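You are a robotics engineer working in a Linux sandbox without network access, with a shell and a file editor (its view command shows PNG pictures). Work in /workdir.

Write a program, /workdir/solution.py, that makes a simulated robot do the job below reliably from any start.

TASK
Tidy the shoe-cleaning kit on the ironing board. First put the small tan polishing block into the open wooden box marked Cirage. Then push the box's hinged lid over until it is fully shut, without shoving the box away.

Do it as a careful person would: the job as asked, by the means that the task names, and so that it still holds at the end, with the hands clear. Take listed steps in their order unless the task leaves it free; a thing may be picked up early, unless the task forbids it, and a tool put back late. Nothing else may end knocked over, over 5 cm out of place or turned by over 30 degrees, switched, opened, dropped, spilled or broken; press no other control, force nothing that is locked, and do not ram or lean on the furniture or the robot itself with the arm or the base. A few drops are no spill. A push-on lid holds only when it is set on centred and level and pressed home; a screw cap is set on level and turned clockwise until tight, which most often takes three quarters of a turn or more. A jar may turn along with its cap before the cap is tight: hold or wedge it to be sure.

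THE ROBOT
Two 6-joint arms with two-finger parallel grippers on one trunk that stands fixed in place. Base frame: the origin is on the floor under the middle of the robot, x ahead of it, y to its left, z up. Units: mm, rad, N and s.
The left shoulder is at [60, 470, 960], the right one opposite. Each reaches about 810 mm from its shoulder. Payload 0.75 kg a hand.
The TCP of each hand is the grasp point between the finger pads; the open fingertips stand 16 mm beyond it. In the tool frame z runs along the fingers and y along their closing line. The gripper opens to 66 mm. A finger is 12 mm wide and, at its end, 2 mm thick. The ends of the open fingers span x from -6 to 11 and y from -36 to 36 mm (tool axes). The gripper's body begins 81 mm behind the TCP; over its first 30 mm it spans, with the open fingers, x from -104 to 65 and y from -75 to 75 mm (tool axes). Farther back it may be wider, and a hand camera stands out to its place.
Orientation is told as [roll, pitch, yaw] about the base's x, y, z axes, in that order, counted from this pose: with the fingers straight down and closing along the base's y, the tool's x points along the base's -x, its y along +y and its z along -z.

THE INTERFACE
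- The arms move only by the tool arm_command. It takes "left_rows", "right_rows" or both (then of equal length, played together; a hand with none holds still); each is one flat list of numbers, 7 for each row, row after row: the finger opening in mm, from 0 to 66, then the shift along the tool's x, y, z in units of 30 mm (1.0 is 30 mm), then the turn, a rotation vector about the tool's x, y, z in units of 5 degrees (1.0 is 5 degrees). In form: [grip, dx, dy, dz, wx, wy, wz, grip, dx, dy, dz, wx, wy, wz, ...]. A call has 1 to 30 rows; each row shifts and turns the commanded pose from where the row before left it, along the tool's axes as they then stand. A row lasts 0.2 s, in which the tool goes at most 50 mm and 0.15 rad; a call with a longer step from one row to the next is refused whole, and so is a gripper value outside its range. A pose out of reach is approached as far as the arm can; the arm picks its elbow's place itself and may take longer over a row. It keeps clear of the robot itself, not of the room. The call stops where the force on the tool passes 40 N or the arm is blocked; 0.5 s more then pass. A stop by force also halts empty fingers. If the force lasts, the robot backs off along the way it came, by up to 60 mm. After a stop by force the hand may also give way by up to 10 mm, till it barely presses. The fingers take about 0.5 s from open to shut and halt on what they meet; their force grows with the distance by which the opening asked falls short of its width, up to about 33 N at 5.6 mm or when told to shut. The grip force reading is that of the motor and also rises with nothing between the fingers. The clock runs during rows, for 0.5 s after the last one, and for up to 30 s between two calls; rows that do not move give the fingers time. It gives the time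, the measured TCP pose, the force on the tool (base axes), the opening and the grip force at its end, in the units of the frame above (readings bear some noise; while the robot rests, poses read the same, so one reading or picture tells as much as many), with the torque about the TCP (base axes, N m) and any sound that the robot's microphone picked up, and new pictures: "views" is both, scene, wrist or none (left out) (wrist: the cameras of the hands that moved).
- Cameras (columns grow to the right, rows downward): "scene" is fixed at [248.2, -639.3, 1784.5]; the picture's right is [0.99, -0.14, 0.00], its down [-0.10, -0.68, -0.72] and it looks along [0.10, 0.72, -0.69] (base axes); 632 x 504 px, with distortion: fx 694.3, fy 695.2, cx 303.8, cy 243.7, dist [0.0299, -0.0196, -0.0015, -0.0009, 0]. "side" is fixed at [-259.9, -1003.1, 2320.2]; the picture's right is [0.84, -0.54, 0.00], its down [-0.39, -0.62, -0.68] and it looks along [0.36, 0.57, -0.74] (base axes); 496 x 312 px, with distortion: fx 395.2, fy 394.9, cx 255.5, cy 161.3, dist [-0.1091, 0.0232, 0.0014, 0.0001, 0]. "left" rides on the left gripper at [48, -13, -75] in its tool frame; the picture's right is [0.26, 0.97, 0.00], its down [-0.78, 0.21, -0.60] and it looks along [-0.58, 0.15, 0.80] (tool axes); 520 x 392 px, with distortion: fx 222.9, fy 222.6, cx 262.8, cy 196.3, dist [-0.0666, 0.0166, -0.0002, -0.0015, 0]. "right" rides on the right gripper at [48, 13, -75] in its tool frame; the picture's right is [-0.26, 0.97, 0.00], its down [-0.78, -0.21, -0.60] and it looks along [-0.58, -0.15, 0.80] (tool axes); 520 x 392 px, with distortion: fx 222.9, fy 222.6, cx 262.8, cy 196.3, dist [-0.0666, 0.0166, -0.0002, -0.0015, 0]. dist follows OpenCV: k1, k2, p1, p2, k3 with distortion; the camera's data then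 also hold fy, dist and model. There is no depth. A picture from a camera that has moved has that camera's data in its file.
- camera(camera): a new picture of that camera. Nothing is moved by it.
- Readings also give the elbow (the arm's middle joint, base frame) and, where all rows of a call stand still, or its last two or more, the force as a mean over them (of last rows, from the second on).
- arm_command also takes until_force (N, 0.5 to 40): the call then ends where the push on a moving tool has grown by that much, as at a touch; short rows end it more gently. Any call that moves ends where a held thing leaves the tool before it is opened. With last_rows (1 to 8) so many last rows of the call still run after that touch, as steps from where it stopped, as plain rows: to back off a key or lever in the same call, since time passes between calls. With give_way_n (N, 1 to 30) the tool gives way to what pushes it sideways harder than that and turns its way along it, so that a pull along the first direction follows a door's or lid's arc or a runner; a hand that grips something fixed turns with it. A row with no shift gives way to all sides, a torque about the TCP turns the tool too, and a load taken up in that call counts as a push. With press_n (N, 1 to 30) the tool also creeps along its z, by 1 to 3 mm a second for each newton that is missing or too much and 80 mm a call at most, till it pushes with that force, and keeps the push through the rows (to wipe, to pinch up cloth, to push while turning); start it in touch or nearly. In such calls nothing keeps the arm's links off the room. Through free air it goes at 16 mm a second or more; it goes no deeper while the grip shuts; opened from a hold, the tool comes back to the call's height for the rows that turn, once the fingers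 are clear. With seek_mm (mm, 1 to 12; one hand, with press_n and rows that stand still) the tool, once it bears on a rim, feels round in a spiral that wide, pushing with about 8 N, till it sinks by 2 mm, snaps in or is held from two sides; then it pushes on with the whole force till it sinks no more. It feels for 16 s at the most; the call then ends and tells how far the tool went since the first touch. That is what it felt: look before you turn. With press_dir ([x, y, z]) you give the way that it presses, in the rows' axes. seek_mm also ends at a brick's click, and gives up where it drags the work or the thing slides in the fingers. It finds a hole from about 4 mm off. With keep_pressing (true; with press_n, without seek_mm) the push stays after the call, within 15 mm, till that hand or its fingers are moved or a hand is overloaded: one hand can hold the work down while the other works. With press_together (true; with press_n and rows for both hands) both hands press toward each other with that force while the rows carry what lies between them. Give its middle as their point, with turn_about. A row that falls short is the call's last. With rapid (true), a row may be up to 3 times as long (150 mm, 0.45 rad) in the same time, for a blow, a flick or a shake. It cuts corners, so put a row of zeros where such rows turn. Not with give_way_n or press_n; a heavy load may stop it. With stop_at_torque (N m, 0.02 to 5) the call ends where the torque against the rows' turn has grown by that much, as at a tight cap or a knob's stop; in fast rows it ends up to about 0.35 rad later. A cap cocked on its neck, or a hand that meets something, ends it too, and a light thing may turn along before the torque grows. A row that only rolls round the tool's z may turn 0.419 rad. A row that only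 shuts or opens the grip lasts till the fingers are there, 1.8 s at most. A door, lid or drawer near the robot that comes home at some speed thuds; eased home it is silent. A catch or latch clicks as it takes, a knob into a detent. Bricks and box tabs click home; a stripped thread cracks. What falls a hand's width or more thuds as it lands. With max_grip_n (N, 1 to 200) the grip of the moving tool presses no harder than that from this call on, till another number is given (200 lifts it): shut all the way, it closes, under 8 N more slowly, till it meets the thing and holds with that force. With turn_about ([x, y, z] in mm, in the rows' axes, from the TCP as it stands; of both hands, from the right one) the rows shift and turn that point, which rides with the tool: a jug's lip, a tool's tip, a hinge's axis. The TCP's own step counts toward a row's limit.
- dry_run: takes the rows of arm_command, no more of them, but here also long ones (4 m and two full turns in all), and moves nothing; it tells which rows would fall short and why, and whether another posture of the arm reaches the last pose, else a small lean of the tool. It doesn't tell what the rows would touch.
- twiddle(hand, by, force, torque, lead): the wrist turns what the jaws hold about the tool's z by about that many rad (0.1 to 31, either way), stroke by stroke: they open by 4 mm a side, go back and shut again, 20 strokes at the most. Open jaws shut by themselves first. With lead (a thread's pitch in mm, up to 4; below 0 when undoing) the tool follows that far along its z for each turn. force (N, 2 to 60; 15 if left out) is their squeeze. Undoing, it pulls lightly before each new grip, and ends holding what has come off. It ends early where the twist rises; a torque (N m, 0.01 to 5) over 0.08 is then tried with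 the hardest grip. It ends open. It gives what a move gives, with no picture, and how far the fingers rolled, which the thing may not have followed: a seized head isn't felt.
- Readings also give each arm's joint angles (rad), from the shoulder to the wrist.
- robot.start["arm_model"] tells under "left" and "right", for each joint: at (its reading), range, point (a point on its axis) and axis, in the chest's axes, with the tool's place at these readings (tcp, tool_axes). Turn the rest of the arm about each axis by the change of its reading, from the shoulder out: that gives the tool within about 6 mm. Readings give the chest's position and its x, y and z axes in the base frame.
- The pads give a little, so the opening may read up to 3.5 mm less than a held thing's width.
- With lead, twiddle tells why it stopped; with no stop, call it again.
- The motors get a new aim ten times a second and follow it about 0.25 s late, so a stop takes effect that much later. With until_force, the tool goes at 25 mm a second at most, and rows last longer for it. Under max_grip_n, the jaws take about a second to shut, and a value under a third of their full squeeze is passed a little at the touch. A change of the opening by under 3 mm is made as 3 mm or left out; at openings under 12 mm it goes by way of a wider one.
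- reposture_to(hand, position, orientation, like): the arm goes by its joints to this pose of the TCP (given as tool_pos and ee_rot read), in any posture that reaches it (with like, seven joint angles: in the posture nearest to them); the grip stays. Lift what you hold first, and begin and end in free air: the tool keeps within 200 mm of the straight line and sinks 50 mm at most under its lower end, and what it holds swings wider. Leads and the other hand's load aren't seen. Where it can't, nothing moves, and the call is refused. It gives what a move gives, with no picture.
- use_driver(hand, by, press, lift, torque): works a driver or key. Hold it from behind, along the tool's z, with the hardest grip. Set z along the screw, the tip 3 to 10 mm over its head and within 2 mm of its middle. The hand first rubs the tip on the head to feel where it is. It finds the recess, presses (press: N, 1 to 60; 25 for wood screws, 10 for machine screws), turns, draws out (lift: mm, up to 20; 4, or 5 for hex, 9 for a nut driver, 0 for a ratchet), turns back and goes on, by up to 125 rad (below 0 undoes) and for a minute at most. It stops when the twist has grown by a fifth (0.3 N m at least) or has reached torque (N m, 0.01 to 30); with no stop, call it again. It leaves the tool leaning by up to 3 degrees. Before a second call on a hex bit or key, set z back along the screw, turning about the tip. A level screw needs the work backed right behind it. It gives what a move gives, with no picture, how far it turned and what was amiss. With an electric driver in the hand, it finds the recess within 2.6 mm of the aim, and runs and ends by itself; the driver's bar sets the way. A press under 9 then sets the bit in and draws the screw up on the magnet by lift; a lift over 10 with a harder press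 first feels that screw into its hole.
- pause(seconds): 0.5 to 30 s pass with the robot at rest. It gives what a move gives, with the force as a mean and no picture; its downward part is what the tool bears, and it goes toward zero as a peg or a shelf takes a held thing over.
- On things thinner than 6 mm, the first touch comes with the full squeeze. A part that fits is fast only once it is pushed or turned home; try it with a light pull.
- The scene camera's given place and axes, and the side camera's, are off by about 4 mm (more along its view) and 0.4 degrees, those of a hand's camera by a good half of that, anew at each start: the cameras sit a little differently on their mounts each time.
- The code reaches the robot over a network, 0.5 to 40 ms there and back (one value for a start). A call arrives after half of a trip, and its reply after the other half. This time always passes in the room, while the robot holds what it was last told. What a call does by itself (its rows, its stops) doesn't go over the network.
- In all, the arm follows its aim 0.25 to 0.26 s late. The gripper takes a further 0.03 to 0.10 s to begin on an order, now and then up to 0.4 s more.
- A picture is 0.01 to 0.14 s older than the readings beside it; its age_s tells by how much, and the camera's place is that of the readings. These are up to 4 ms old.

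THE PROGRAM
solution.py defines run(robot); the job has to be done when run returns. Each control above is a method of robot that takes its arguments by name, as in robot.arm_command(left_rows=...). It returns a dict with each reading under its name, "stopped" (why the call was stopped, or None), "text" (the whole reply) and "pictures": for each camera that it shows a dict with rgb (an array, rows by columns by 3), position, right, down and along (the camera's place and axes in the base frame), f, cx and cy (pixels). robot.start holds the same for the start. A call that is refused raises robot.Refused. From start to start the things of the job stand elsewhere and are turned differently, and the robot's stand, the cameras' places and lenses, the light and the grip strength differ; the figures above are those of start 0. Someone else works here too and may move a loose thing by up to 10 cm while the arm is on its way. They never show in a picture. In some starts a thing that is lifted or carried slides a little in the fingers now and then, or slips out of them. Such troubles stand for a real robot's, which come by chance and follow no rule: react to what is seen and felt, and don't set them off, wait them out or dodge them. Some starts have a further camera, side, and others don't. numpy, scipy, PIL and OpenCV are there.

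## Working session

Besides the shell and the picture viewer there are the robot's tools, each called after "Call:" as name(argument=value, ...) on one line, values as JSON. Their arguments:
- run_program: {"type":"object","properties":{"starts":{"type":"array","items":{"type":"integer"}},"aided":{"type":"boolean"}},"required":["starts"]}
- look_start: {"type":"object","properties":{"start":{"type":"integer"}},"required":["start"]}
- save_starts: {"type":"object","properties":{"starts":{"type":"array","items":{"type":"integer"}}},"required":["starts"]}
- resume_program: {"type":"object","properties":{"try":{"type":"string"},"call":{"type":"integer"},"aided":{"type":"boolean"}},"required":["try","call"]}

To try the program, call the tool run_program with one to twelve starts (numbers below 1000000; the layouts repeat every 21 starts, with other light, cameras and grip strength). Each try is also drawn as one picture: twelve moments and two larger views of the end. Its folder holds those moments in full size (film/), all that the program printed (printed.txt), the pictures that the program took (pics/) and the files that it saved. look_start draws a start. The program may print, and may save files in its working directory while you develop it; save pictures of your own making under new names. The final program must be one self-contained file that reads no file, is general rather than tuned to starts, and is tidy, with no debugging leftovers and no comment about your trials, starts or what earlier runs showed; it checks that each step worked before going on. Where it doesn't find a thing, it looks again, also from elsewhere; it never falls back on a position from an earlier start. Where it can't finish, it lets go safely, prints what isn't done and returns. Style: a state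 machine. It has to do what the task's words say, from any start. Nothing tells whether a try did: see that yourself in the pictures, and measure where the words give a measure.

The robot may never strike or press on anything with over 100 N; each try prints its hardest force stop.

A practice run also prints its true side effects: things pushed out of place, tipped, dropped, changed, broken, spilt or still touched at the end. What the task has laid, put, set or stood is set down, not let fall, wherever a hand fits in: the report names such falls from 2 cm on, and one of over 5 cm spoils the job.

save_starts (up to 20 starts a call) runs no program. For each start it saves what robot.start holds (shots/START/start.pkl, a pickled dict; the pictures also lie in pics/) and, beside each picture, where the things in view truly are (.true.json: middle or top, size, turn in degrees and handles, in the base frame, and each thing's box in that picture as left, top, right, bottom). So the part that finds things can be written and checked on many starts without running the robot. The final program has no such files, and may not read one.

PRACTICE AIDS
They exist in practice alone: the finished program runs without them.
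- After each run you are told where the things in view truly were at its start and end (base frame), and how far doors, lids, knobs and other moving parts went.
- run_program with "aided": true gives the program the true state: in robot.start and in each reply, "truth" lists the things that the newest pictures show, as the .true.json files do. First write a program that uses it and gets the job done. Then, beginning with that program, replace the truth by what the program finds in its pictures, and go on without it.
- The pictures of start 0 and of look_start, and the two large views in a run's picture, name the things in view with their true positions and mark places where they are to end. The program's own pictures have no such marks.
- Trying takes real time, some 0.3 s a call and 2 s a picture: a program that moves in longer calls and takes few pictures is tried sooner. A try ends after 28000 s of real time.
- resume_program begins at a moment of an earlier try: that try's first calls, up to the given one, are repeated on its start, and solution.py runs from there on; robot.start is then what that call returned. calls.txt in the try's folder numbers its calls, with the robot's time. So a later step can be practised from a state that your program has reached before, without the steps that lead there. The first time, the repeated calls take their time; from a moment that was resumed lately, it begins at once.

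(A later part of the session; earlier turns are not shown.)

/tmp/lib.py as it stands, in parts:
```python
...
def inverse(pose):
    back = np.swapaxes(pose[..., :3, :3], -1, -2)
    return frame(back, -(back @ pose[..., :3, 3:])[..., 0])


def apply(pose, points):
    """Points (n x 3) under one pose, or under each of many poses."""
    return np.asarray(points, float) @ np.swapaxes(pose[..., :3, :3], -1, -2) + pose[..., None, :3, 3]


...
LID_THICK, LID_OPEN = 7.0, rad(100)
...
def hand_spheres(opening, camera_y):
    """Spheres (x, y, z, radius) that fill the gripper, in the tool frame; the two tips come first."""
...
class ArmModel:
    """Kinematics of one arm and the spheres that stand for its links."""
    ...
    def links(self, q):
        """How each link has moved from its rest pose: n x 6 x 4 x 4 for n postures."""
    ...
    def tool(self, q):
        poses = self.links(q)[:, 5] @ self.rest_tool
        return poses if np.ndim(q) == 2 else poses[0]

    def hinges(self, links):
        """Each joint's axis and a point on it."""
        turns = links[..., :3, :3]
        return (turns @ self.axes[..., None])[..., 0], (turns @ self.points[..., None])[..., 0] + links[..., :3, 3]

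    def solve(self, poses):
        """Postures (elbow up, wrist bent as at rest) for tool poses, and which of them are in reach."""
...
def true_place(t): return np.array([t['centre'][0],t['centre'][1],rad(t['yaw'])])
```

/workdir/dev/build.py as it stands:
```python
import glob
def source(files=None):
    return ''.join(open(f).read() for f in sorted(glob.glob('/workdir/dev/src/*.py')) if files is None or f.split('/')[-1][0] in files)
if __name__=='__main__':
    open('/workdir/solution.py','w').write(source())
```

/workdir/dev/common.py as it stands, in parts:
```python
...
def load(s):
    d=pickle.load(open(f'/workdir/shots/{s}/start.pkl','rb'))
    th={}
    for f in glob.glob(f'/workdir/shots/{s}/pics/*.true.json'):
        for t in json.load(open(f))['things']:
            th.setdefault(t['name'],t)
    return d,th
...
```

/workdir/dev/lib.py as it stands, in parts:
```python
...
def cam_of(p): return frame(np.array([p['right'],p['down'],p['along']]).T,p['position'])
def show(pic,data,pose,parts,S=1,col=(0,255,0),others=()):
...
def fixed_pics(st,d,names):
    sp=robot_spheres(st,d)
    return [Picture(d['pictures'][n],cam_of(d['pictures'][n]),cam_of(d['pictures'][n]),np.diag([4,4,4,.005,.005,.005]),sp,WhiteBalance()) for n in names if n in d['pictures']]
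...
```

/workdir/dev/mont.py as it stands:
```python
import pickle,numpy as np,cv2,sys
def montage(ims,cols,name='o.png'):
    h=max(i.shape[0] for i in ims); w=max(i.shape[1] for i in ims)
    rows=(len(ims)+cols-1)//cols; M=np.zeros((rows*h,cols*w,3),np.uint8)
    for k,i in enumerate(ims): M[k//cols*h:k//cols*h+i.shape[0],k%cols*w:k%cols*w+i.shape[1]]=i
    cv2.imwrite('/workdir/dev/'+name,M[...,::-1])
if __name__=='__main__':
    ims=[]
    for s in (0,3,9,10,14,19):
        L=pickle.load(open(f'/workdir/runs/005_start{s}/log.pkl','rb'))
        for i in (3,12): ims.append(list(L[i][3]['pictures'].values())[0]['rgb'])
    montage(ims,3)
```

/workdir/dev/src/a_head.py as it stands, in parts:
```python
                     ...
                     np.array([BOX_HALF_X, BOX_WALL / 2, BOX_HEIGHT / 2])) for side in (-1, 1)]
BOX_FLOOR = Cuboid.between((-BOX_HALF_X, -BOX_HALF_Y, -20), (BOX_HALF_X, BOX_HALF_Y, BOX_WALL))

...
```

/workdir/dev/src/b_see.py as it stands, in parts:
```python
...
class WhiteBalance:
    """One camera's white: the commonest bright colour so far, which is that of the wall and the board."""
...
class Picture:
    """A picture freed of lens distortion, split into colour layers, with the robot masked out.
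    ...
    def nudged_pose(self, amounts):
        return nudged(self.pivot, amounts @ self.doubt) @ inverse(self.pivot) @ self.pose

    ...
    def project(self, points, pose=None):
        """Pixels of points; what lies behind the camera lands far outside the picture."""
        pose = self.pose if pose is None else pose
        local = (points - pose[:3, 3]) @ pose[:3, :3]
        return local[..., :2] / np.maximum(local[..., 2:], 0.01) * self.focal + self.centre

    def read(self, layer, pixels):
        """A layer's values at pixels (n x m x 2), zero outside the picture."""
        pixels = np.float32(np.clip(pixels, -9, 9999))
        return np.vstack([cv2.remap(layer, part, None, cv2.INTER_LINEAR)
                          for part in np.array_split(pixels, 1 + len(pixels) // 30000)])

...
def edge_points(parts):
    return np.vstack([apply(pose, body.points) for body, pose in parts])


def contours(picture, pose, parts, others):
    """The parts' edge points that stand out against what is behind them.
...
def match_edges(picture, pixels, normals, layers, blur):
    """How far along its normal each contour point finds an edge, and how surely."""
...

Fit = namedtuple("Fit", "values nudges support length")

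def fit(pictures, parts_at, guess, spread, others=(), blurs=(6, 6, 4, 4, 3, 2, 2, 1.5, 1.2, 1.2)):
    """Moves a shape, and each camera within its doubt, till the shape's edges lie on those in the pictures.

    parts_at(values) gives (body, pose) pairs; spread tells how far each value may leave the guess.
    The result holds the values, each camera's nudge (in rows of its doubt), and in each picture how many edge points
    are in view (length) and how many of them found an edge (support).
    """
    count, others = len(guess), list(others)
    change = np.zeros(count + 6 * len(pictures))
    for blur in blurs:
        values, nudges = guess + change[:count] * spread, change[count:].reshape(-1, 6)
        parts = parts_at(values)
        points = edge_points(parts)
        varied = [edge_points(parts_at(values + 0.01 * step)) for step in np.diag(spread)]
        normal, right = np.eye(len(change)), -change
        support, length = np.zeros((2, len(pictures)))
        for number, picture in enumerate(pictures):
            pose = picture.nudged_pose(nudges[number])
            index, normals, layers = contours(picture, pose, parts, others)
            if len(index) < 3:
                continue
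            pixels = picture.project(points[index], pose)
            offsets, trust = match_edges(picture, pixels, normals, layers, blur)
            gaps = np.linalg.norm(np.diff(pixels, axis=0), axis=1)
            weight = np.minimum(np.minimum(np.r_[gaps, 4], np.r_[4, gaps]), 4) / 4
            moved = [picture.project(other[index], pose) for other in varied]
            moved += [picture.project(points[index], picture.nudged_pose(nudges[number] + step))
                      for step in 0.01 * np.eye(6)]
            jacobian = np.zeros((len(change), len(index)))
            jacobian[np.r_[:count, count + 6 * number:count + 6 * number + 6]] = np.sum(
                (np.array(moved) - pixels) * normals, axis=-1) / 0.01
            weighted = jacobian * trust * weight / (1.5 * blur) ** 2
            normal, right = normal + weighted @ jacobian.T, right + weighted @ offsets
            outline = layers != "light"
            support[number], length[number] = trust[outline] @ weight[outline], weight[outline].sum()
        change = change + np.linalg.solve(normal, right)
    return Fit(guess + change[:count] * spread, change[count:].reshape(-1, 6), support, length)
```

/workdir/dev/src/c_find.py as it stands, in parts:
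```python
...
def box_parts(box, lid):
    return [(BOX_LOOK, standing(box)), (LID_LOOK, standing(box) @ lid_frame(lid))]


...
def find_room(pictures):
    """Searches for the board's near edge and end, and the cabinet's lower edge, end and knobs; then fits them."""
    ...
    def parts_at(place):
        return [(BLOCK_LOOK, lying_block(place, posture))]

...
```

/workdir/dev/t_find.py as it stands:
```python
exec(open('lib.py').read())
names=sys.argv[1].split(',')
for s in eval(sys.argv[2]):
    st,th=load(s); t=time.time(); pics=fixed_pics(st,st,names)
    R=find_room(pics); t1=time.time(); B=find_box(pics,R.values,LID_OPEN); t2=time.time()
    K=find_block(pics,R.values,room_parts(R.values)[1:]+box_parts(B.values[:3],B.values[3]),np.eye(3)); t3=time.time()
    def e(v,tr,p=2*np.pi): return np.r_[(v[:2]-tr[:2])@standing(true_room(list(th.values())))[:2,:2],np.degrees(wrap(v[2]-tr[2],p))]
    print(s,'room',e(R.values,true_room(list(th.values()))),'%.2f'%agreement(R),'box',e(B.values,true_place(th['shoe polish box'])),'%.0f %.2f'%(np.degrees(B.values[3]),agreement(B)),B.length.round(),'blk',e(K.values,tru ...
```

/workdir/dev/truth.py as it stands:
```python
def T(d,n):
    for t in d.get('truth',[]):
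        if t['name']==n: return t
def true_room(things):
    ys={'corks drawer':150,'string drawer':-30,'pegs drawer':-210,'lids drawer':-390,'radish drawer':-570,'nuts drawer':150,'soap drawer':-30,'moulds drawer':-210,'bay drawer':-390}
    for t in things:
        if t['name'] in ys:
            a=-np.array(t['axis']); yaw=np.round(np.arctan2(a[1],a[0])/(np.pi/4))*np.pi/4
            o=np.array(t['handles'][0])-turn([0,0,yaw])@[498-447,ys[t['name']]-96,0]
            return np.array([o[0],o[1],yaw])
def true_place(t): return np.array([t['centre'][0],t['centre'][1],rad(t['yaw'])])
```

```bash
cd /workdir/dev; python - <<'E'
s=open('src/b_see.py').read()
a=s.index("    count, others = len(guess), list(others)")
s=s[:a]+'''    count, others = len(guess), list(others)
    change = np.zeros(count + 7 * len(pictures))
    for blur in blurs:
        values, cameras = guess + change[:count] * spread, change[count:].reshape(-1, 7)
        parts = parts_at(values)
        points = edge_points(parts)
        varied = [edge_points(parts_at(values + 0.01 * step)) for step in np.diag(spread)]
        normal, right = np.eye(len(change)), -change
        support, length = np.zeros((2, len(pictures)))
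        for number, picture in enumerate(pictures):
            nudge, bleed = cameras[number, :6], cameras[number, 6] * COLOUR_BLEED
            pose = picture.nudged_pose(nudge)
            index, normals, layers = contours(picture, pose, parts, others)
            if len(index) < 3:
                continue
            pixels, outline = picture.project(points[index], pose), layers != "light"
            offsets, trust = match_edges(picture, pixels + bleed * outline[:, None] * normals, normals, layers, blur)
            gaps = np.linalg.norm(np.diff(pixels, axis=0), axis=1)
            weight = np.minimum(np.minimum(np.r_[gaps, 4], np.r_[4, gaps]), 4) / 4
            moved = [picture.project(other[index], pose) for other in varied]
            moved += [picture.project(points[index], picture.nudged_pose(nudge + step)) for step in 0.01 * np.eye(6)]
            jacobian = np.zeros((len(change), len(index)))
            jacobian[np.r_[:count, count + 7 * number + np.arange(7)]] = np.vstack([
                np.sum((np.array(moved) - pixels) * normals, axis=-1) / 0.01, outline * COLOUR_BLEED])
            weighted = jacobian * trust * weight / (1.5 * blur) ** 2
            normal, right = normal + weighted @ jacobian.T, right + weighted @ offsets
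            support[number], length[number] = trust[outline] @ weight[outline], weight[outline].sum()
        change = change + np.linalg.solve(normal, right)
    global LAST; LAST=change[count:].reshape(-1, 7)[:,6]*COLOUR_BLEED
    return Fit(guess + change[:count] * spread, change[count:].reshape(-1, 7)[:, :6], support, length)
'''
s=s.replace('Fit = namedtuple(','COLOUR_BLEED = 0.6      # pixels by which an outline may seem to lie too far in or out\nFit = namedtuple(')
open('src/b_see.py','w').write(s)
s=open('lib.py').read()
s+='''
def hand_pic(st,d,side,sig=(.012,.012,.012,.045,.035,.05),dq=np.zeros(6),bal=None):
    m=ArmModel(st,side); q=np.array(d[side+'_joint angles'])[m.joints]; tool=m.tool(q+dq); ax,pt=m.hinges(m.links(q+dq)); J=np.c_[np.cross(ax[0],tool[:3,3]-pt[0]),ax[0]]
    h=hand_spheres(d[side+'_grip_width'],m.camera[1])[:30]; sp=np.c_[apply(tool,h[:,:3]),h[:,3]+3]
    return Picture(d['pictures'][side],tool@inverse(m.tool(q))@cam_of(d['pictures'][side]),tool,J*np.array(sig)[:,None],sp,bal or WhiteBalance())
'''
open('lib.py','w').write(s)
s=open('t_find.py').read()
s=s.replace("R=find_room(pics)","R=find_room(pics+[hand_pic(st,st,c) for c in ('left','right')])").replace("B.length.round(),","B.length.round(),bl,").replace("t2=time.time()","t2=time.time(); fit(pics,lambda v:box_parts(v[:3],v[3]),B.values,(5,5,.05,.02)); bl=LAST")
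open('t_find.py','w').write(s)
E
export OMP_NUM_THREADS=1; (python t_find.py scene 'range(20,40)' > /tmp/f2.txt 2>&1 &) ; python t_find.py scene 'range(20)' > /tmp/f1.txt 2>&1; sleep 2; cat /tmp/f1.txt /tmp/f2.txt | cut -d't' -f1
```

```text
0 room [-3.1  5.  -0.1] 0.83 box [2.2 8.3 0. ] 100 0.77 [150.] [-0.8] blk [-0.4  0.1 -0.6] 0.93 [46.] 
1 room [-11.1   4.1   0.2] 0.83 box [-13.9   0.4   0.4] 99 0.76 [96.] [-0.7] blk [-10.3  -5.9  -2.3] 0.94 [25.] 
2 room [-2.6 -8.4  0.9] 0.91 box [ 4.1 11.3 -1. ] 100 0.77 [144.] [-0.4] blk [4.8 6.1 1.4] 0.96 [31.] 
3 room [14.6 -7.5 -0.5] 0.71 box [ 2.  -9.7  1. ] 100 0.78 [117.] [-0.7] blk [ 7.  -3.4 -3.4] 0.91 [38.] 
4 room [-15.1  -6.8   0.3] 0.89 box [-9.4 -8.4  0.5] 99 0.80 [178.] [-0.2] blk [-10.1  -6.3  -0.3] 0.96 [31.] 
5 room [ 8.2  2.8 -0.1] 0.79 box [ 7.   7.  -0.6] 100 0.96 [95.] [-0.4] blk [ 8.7 -0.8  0.5] 0.95 [38.] 
6 room [-2.4 -1.9  0.1] 0.76 box [ 3.6  5.7 -0.3] 99 0.89 [91.] [-0.3] blk [ 3.2 -2.3  1.3] 0.93 [41.] 
7 room [ 5.2 -7.7  0.8] 0.88 box [ 8.4  1.1 -0.1] 101 0.81 [205.] [-0.4] blk [ 6.5 -1.4  1.3] 0.95 [36.] 
8 room [ 3.2 10.  -0.1] 0.88 box [ 7.6  6.8 -0.1] 100 0.80 [148.] [-0.5] blk [11.4  9.1 -0. ] 0.93 [46.] 
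9 room [ 4.   6.5 -0.2] 0.78 box [-2.1  2.3 -0.5] 99 0.73 [81.] [-0.4] blk [0.3 2.8 0.4] 0.92 [43.] 
10 room [4.  1.1 0.4] 0.82 box [11.9  1.3  0.1] 100 0.78 [129.] [-0.3] blk [11.1 -0.   1.5] 0.95 [43.] 
11 room [-11.9   7.1   0.3] 0.73 box [ 1.8 26.2 -0.2] 101 0.92 [71.] [-0.3] blk [-5.7 12.4  0. ] 0.95 [32.] 
12 room [ 7.1  5.  -0.8] 0.83 box [11.5 10.7 -0.2] 100 0.86 [152.] [-0.8] blk [4.2 2.5 3.3] 0.92 [42.] 
13 room [ 5.4 -2.   0. ] 0.78 box [ 4.9 -5.2  0.4] 100 0.86 [140.] [-0.7] blk [ -0.2 -11.1  -3.6] 0.95 [31.] 
14 room [-5.7 11.1  0.1] 0.83 box [-1.8  4.8  0.2] 101 0.77 [168.] [-0.6] blk [ 3.5  8.6 -0.6] 0.93 [55.] 
15 room [-4.3  4.1 -0. ] 0.81 box [ 1.1 11.3  0.3] 100 0.86 [64.] [-0.8] blk [ 2.5  7.9 -3.1] 0.93 [30.] 
16 room [ 0.8 -2.4 -1.2] 0.75 box [3.7 6.2 0.6] 99 0.95 [87.] [-0.2] blk [-0.2  0.8 -0. ] 0.93 [56.] 
17 room [ -3.1 -20.6   0.9] 0.84 box [  6.2 -10.6   1.1] 99 0.82 [144.] [-0.6] blk [ -1.4 -10.    0.8] 0.93 [58.] 
18 room [-5.2 -4.9 -0.4] 0.73 box [ 3.  -8.   0.1] 100 0.95 [62.] [0.1] blk [ 8.  -2.   1.3] 0.94 [20.] 
19 room [ 1.7 -8.9 -0.1] 0.90 box [ 1.2 -7.2 -0.5] 100 0.95 [63.] [-0.1] blk [  6.9 -10.5  -0.3] 0.96 [30.] 
20 room [ -6.1 -10.9  -0.1] 0.86 box [ -3.7 -11.4  -0.3] 100 0.75 [149.] [-0.5] blk [-3.8 -8.8 -0.8] 0.95 [45.] 
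21 room [-2.5  3.5 -0.1] 0.83 box [ 6.7 11.5  0.1] 100 0.85 [167.] [-0.7] blk [ 1.2  3.5 -0.4] 0.93 [44.] 
22 room [ 4.7 13.4 -0.3] 0.77 box [12.   5.8 -0.1] 99 0.87 [166.] [-0.8] blk [11.9 10.4  0.3] 0.94 [36.] 
23 room [-48.4 -15.3  -0.5] 0.79 box [0.9 2.5 0.2] 100 0.95 [58.] [-0.8] blk [1.8 0.5 0.7] 0.95 [43.] 
24 room [ 5.4  1.2 -0.1] 0.90 box [ 26.7 -11.4  -0.2] 100 0.94 [71.] [0.1] blk [13.4  4.5 -2.1] 0.94 [32.] 
25 room [ 2.7  1.2 -0.1] 0.76 box [ 0.5 -3.7 -0.3] 100 0.81 [181.] [-0.3] blk [ 0.1 -5.2 -1.1] 0.94 [31.] 
26 room [-5.4 -3.6  0.4] 0.77 box [-4.4 -7.9  0.1] 99 0.83 [114.] [-0.5] blk [-0.3  6.2 -1.4] 0.95 [28.] 
27 room [2.5 2.  0.1] 0.78 box [ 8.3  9.8 -0.6] 100 0.93 [90.] [-0.3] blk [10.8  6.8 -0.4] 0.94 [42.] 
28 room [ 4.9 -5.9  0.3] 0.85 box [ 6.3  2.9 -0.4] 99 0.71 [156.] [-0.4] blk [4.8 2.1 0.7] 0.94 [36.] 
29 room [ 9.4 -1.7 -0.6] 0.86 box [14.1  3.1 -1.7] 101 0.95 [71.] [-0.3] blk [ 9.3 -0.8  0.1] 0.94 [47.] 
30 room [ 4.9  8.9 -0.6] 0.79 box [12.9 13.7 -0.4] 99 0.88 [67.] [-0.1] blk [ 8.8  6.  -2.1] 0.94 [34.] 
31 room [1.1 0.7 0.5] 0.78 box [ 2.6 -5.8 -0. ] 101 0.81 [135.] [-0.3] blk [ 2.4 -2.1 -0.6] 0.96 [42.] 
32 room [10.2  4.7 -0.4] 0.78 box [19.3  3.7  0. ] 100 0.70 [125.] [-0.4] blk [6.8 2.9 0.6] 0.93 [42.] 
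33 room [-12.9  -4.2   0.3] 0.83 box [-5.1  7.5  0.2] 101 0.89 [161.] [-0.8] blk [-7.2 -0.7  4.6] 0.90 [39.] 
34 room [ 0.7 -3.7 -0.1] 0.79 box [ 3.1 -2.5  0.1] 101 0.82 [173.] [-0.5] blk [ 3.5 -5.2  3.8] 0.94 [53.] 
35 room [-0.1 10.8  0.2] 0.54 box [-4.   5.6 -0.1] 100 0.79 [156.] [-0.7] blk [2.7 8.1 0.5] 0.92 [39.] 
36 room [-2.9  3.4 -0.2] 0.83 box [-3.1 15.6 -1.2] 100 0.92 [86.] [-0.6] blk [-4.1  8.5  0.5] 0.93 [38.] 
37 room [-4.   2.  -0.1] 0.75 box [2.1 6.3 0.7] 101 0.70 [154.] [0.1] blk [-2.6 -3.6  2.4] 0.93 [39.] 
38 room [-2.6 -9.2  0.2] 0.91 box [ 1.4 -9.8 -0.7] 101 0.76 [136.] [-0.2] blk [-1.2 -6.2 -0.8] 0.95 [33.] 
39 room [-9.9  2.5  0.3] 0.83 box [-4.2 16.1 -0.2] 100 0.95 [125.] [-0.] blk [-5.2 11.2 -1.4] 0.93 [43.] 
```

```bash
cd /workdir/dev; cat > t_box.py <<'E'
exec(open('lib.py').read())
ims=[]
for s in (11,24,32,36,30,39,19,1):
    st,th=load(s); pic=fixed_pics(st,st,['scene'])[0]
    f=fit([pic],lambda v:box_parts(v[:3],v[3]),np.r_[true_place(th['shoe polish box']),LID_OPEN],(15,15,.2,.05))
    print(s,f.nudges,f.values[:2]-true_place(th['shoe polish box'])[:2])
    a=show(pic,st['pictures']['scene'],pic.nudged_pose(f.nudges[0]),box_parts(f.values[:3],f.values[3]),3)
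    u,v=(pic.project(np.array(th['shoe polish box']['centre'])+[0,0,40])*3).astype(int)
    ims.append(a[max(v-270,0):v+270,max(u-250,0):u+250])
montage(ims,4)
E
python t_box.py
```

```text
11 [[ 0.2 -0.1  0.1 -0.2 -0.3 -0.2]] [-10.1   4.1]
24 [[-0.2 -0.   0.1 -0.   0.4 -0.2]] [9.8 2.3]
32 [[-0.1 -0.1  0.4 -0.1 -0.5  0.1]] [7.2 8.3]
36 [[ 0.1 -0.   0.4  0.  -0.4 -0.1]] [-7.1  0.5]
30 [[-0.  -0.1 -0.1 -0.2  0.2  0. ]] [0.9 6.8]
39 [[ 0.2 -0.1  0.  -0.2  0.3 -0.2]] [-11.9   4.1]
19 [[-0.1  0.1 -0.1  0.5  0.5 -0. ]] [ 5.5 -7.1]
1 [[ 0.1  0.   0.2  0.5 -0.2 -0.1]] [-4.5 -2.3]
```

View /workdir/dev/o.png

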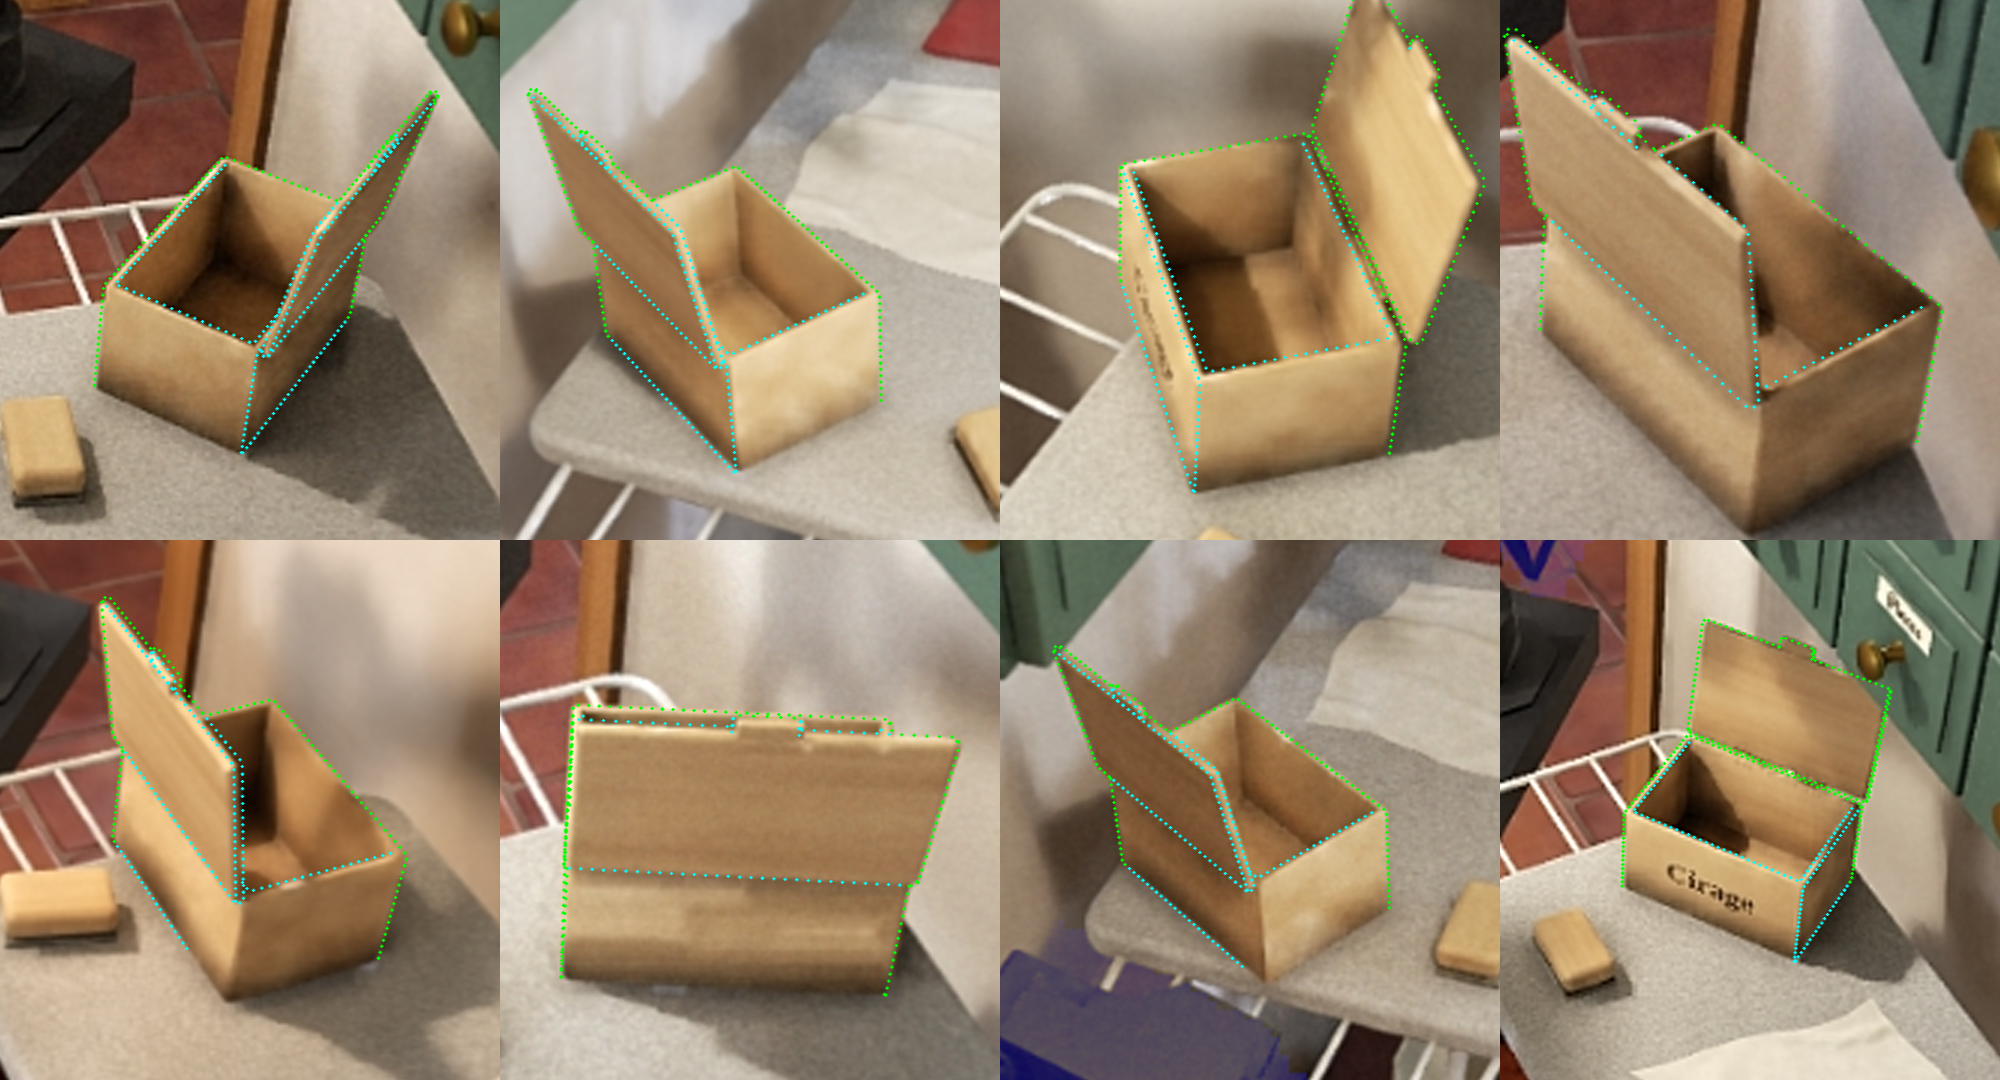

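```bash
cd /workdir/dev; sed -i 's/BOX_FLOOR = Cuboid.between((-BOX_HALF_X, -BOX_HALF_Y, -20)/BOX_FLOOR = Cuboid.between((-BOX_HALF_X, -BOX_HALF_Y, 0)/' src/a_head.py
export OMP_NUM_THREADS=1; (python t_find.py scene 'range(20,40)' > /tmp/f2.txt 2>&1 &) ; python t_find.py scene 'range(20)' > /tmp/f1.txt 2>&1; sleep 2; cat /tmp/f1.txt /tmp/f2.txt | cut -d't' -f1 | sed 's/room.*box/box/'
```

```text
0 box [ 2.5  8.3 -0. ] 100 0.80 [194.] [-0.8] blk [-0.4  0.1 -0.6] 0.93 [46.] 
1 box [-12.9   1.6   0.5] 99 0.80 [119.] [-0.8] blk [-10.3  -5.9  -2.3] 0.94 [25.] 
2 box [ 3.2  7.2 -0.4] 100 0.81 [177.] [-0.5] blk [4.8 6.1 1.4] 0.96 [31.] 
3 box [ 5.  -8.   0.6] 99 0.82 [148.] [-0.8] blk [ 7.  -3.4 -3.4] 0.91 [38.] 
4 box [-8.  -6.7  0.5] 98 0.82 [197.] [-0.3] blk [-10.1  -6.3  -0.3] 0.96 [31.] 
5 box [11.4 -0.7 -0.6] 100 0.96 [132.] [-0.3] blk [ 8.7 -0.8  0.5] 0.95 [38.] 
6 box [ 3.2  5.7 -0.2] 99 0.91 [131.] [-0.6] blk [ 3.2 -2.3  1.3] 0.93 [41.] 
7 box [ 8.9 -2.   0.1] 100 0.83 [233.] [-0.3] blk [ 6.5 -1.4  1.3] 0.95 [36.] 
8 box [11.  10.7 -0. ] 100 0.82 [192.] [-0.6] blk [11.4  9.1 -0. ] 0.93 [46.] 
9 box [-2.2  2.9 -0.2] 99 0.80 [121.] [-0.7] blk [0.3 2.8 0.4] 0.92 [43.] 
10 box [12.8  1.4  0.1] 100 0.82 [167.] [-0.4] blk [11.1 -0.   1.5] 0.95 [43.] 
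11 box [ 1.4 25.5 -0.1] 101 0.93 [99.] [-0.3] blk [-5.7 12.4  0. ] 0.95 [32.] 
12 box [13.6 17.3 -0.2] 101 0.88 [187.] [-0.8] blk [4.2 2.5 3.3] 0.92 [42.] 
13 box [ 6.5 -3.   0.2] 100 0.88 [175.] [-0.7] blk [ -0.8 -11.   -1.7] 0.91 [37.] 
14 box [4.5 5.8 0.4] 101 0.80 [209.] [-0.7] blk [ 3.5  8.6 -0.6] 0.93 [55.] 
15 box [ 1.1 12.   0.5] 100 0.89 [95.] [-0.7] blk [ 2.5  7.9 -3.1] 0.93 [30.] 
16 box [5.  6.9 0.6] 99 0.95 [126.] [-0.4] blk [-0.2  0.8 -0. ] 0.93 [56.] 
17 box [  6.5 -10.    0.9] 99 0.84 [164.] [-0.8] blk [ -1.4 -10.    0.8] 0.93 [58.] 
18 box [ 3.8 -7.6 -0.1] 101 0.96 [89.] [-0.1] blk [ 8.  -2.   1.3] 0.94 [20.] 
19 box [ 1.2 -6.9 -0.3] 100 0.95 [90.] [-0.3] blk [  6.9 -10.5  -0.3] 0.96 [30.] 
20 box [ -3.5 -11.4  -0.3] 100 0.79 [194.] [-0.5] blk [-3.8 -8.8 -0.8] 0.95 [45.] 
21 box [ 6.3 12.2  0. ] 100 0.86 [187.] [-0.8] blk [ 1.2  3.5 -0.4] 0.93 [44.] 
22 box [13.6  7.5  0. ] 99 0.88 [201.] [-0.8] blk [11.9 10.4  0.3] 0.94 [36.] 
23 box [-5.8  4.8  0.1] 100 0.95 [93.] [-1.1] blk [1.8 0.5 0.7] 0.95 [43.] 
24 box [19.9 -6.5  0. ] 100 0.95 [101.] [-0.1] blk [13.4  4.5 -2.1] 0.94 [32.] 
25 box [-1.7 -9.3 -0.5] 99 0.81 [192.] [-0.5] blk [ 0.1 -5.2 -1.1] 0.94 [31.] 
26 box [-4.6 -7.6  0. ] 100 0.86 [144.] [-0.4] blk [-0.3  6.2 -1.4] 0.95 [28.] 
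27 box [ 9.9  5.7 -0.5] 100 0.94 [131.] [-0.7] blk [10.8  6.8 -0.4] 0.94 [42.] 
28 box [ 7.  -1.5 -0.2] 99 0.76 [193.] [-0.3] blk [4.8 2.1 0.7] 0.94 [36.] 
29 box [6.5 0.2 0.1] 101 0.96 [110.] [-0.4] blk [ 9.3 -0.8  0.1] 0.94 [47.] 
30 box [ 4.1 -0.8 -0.4] 99 0.90 [98.] [-0.6] blk [ 8.8  6.  -2.1] 0.94 [34.] 
31 box [ 4.5 -4.5  0.1] 101 0.84 [171.] [-0.4] blk [ 2.4 -2.1 -0.6] 0.96 [42.] 
32 box [20.6  3.6  0. ] 101 0.76 [160.] [-0.4] blk [6.8 2.9 0.6] 0.93 [42.] 
33 box [-0.7 15.5  0.4] 101 0.90 [195.] [-0.8] blk [-7.2 -0.7  4.6] 0.90 [39.] 
34 box [ 3.3 -1.8  0. ] 101 0.85 [216.] [-0.5] blk [ 3.6 -5.2  3.3] 0.94 [55.] 
35 box [-0.   8.8  0.2] 101 0.82 [194.] [-0.8] blk [2.6 8.2 0.7] 0.92 [43.] 
36 box [-2.7 17.1 -0.7] 100 0.92 [127.] [-0.9] blk [-4.1  8.5  0.5] 0.93 [38.] 
37 box [3.5 9.  0.6] 101 0.73 [173.] [-0.1] blk [-2.6 -3.6  2.4] 0.93 [39.] 
38 box [  3.5 -12.7  -0.9] 101 0.78 [152.] [-0.4] blk [-1.2 -6.2 -0.8] 0.95 [33.] 
39 box [-7.4  7.8 -0.4] 100 0.95 [151.] [-0.6] blk [-5.2 11.2 -1.4] 0.93 [43.] 
```

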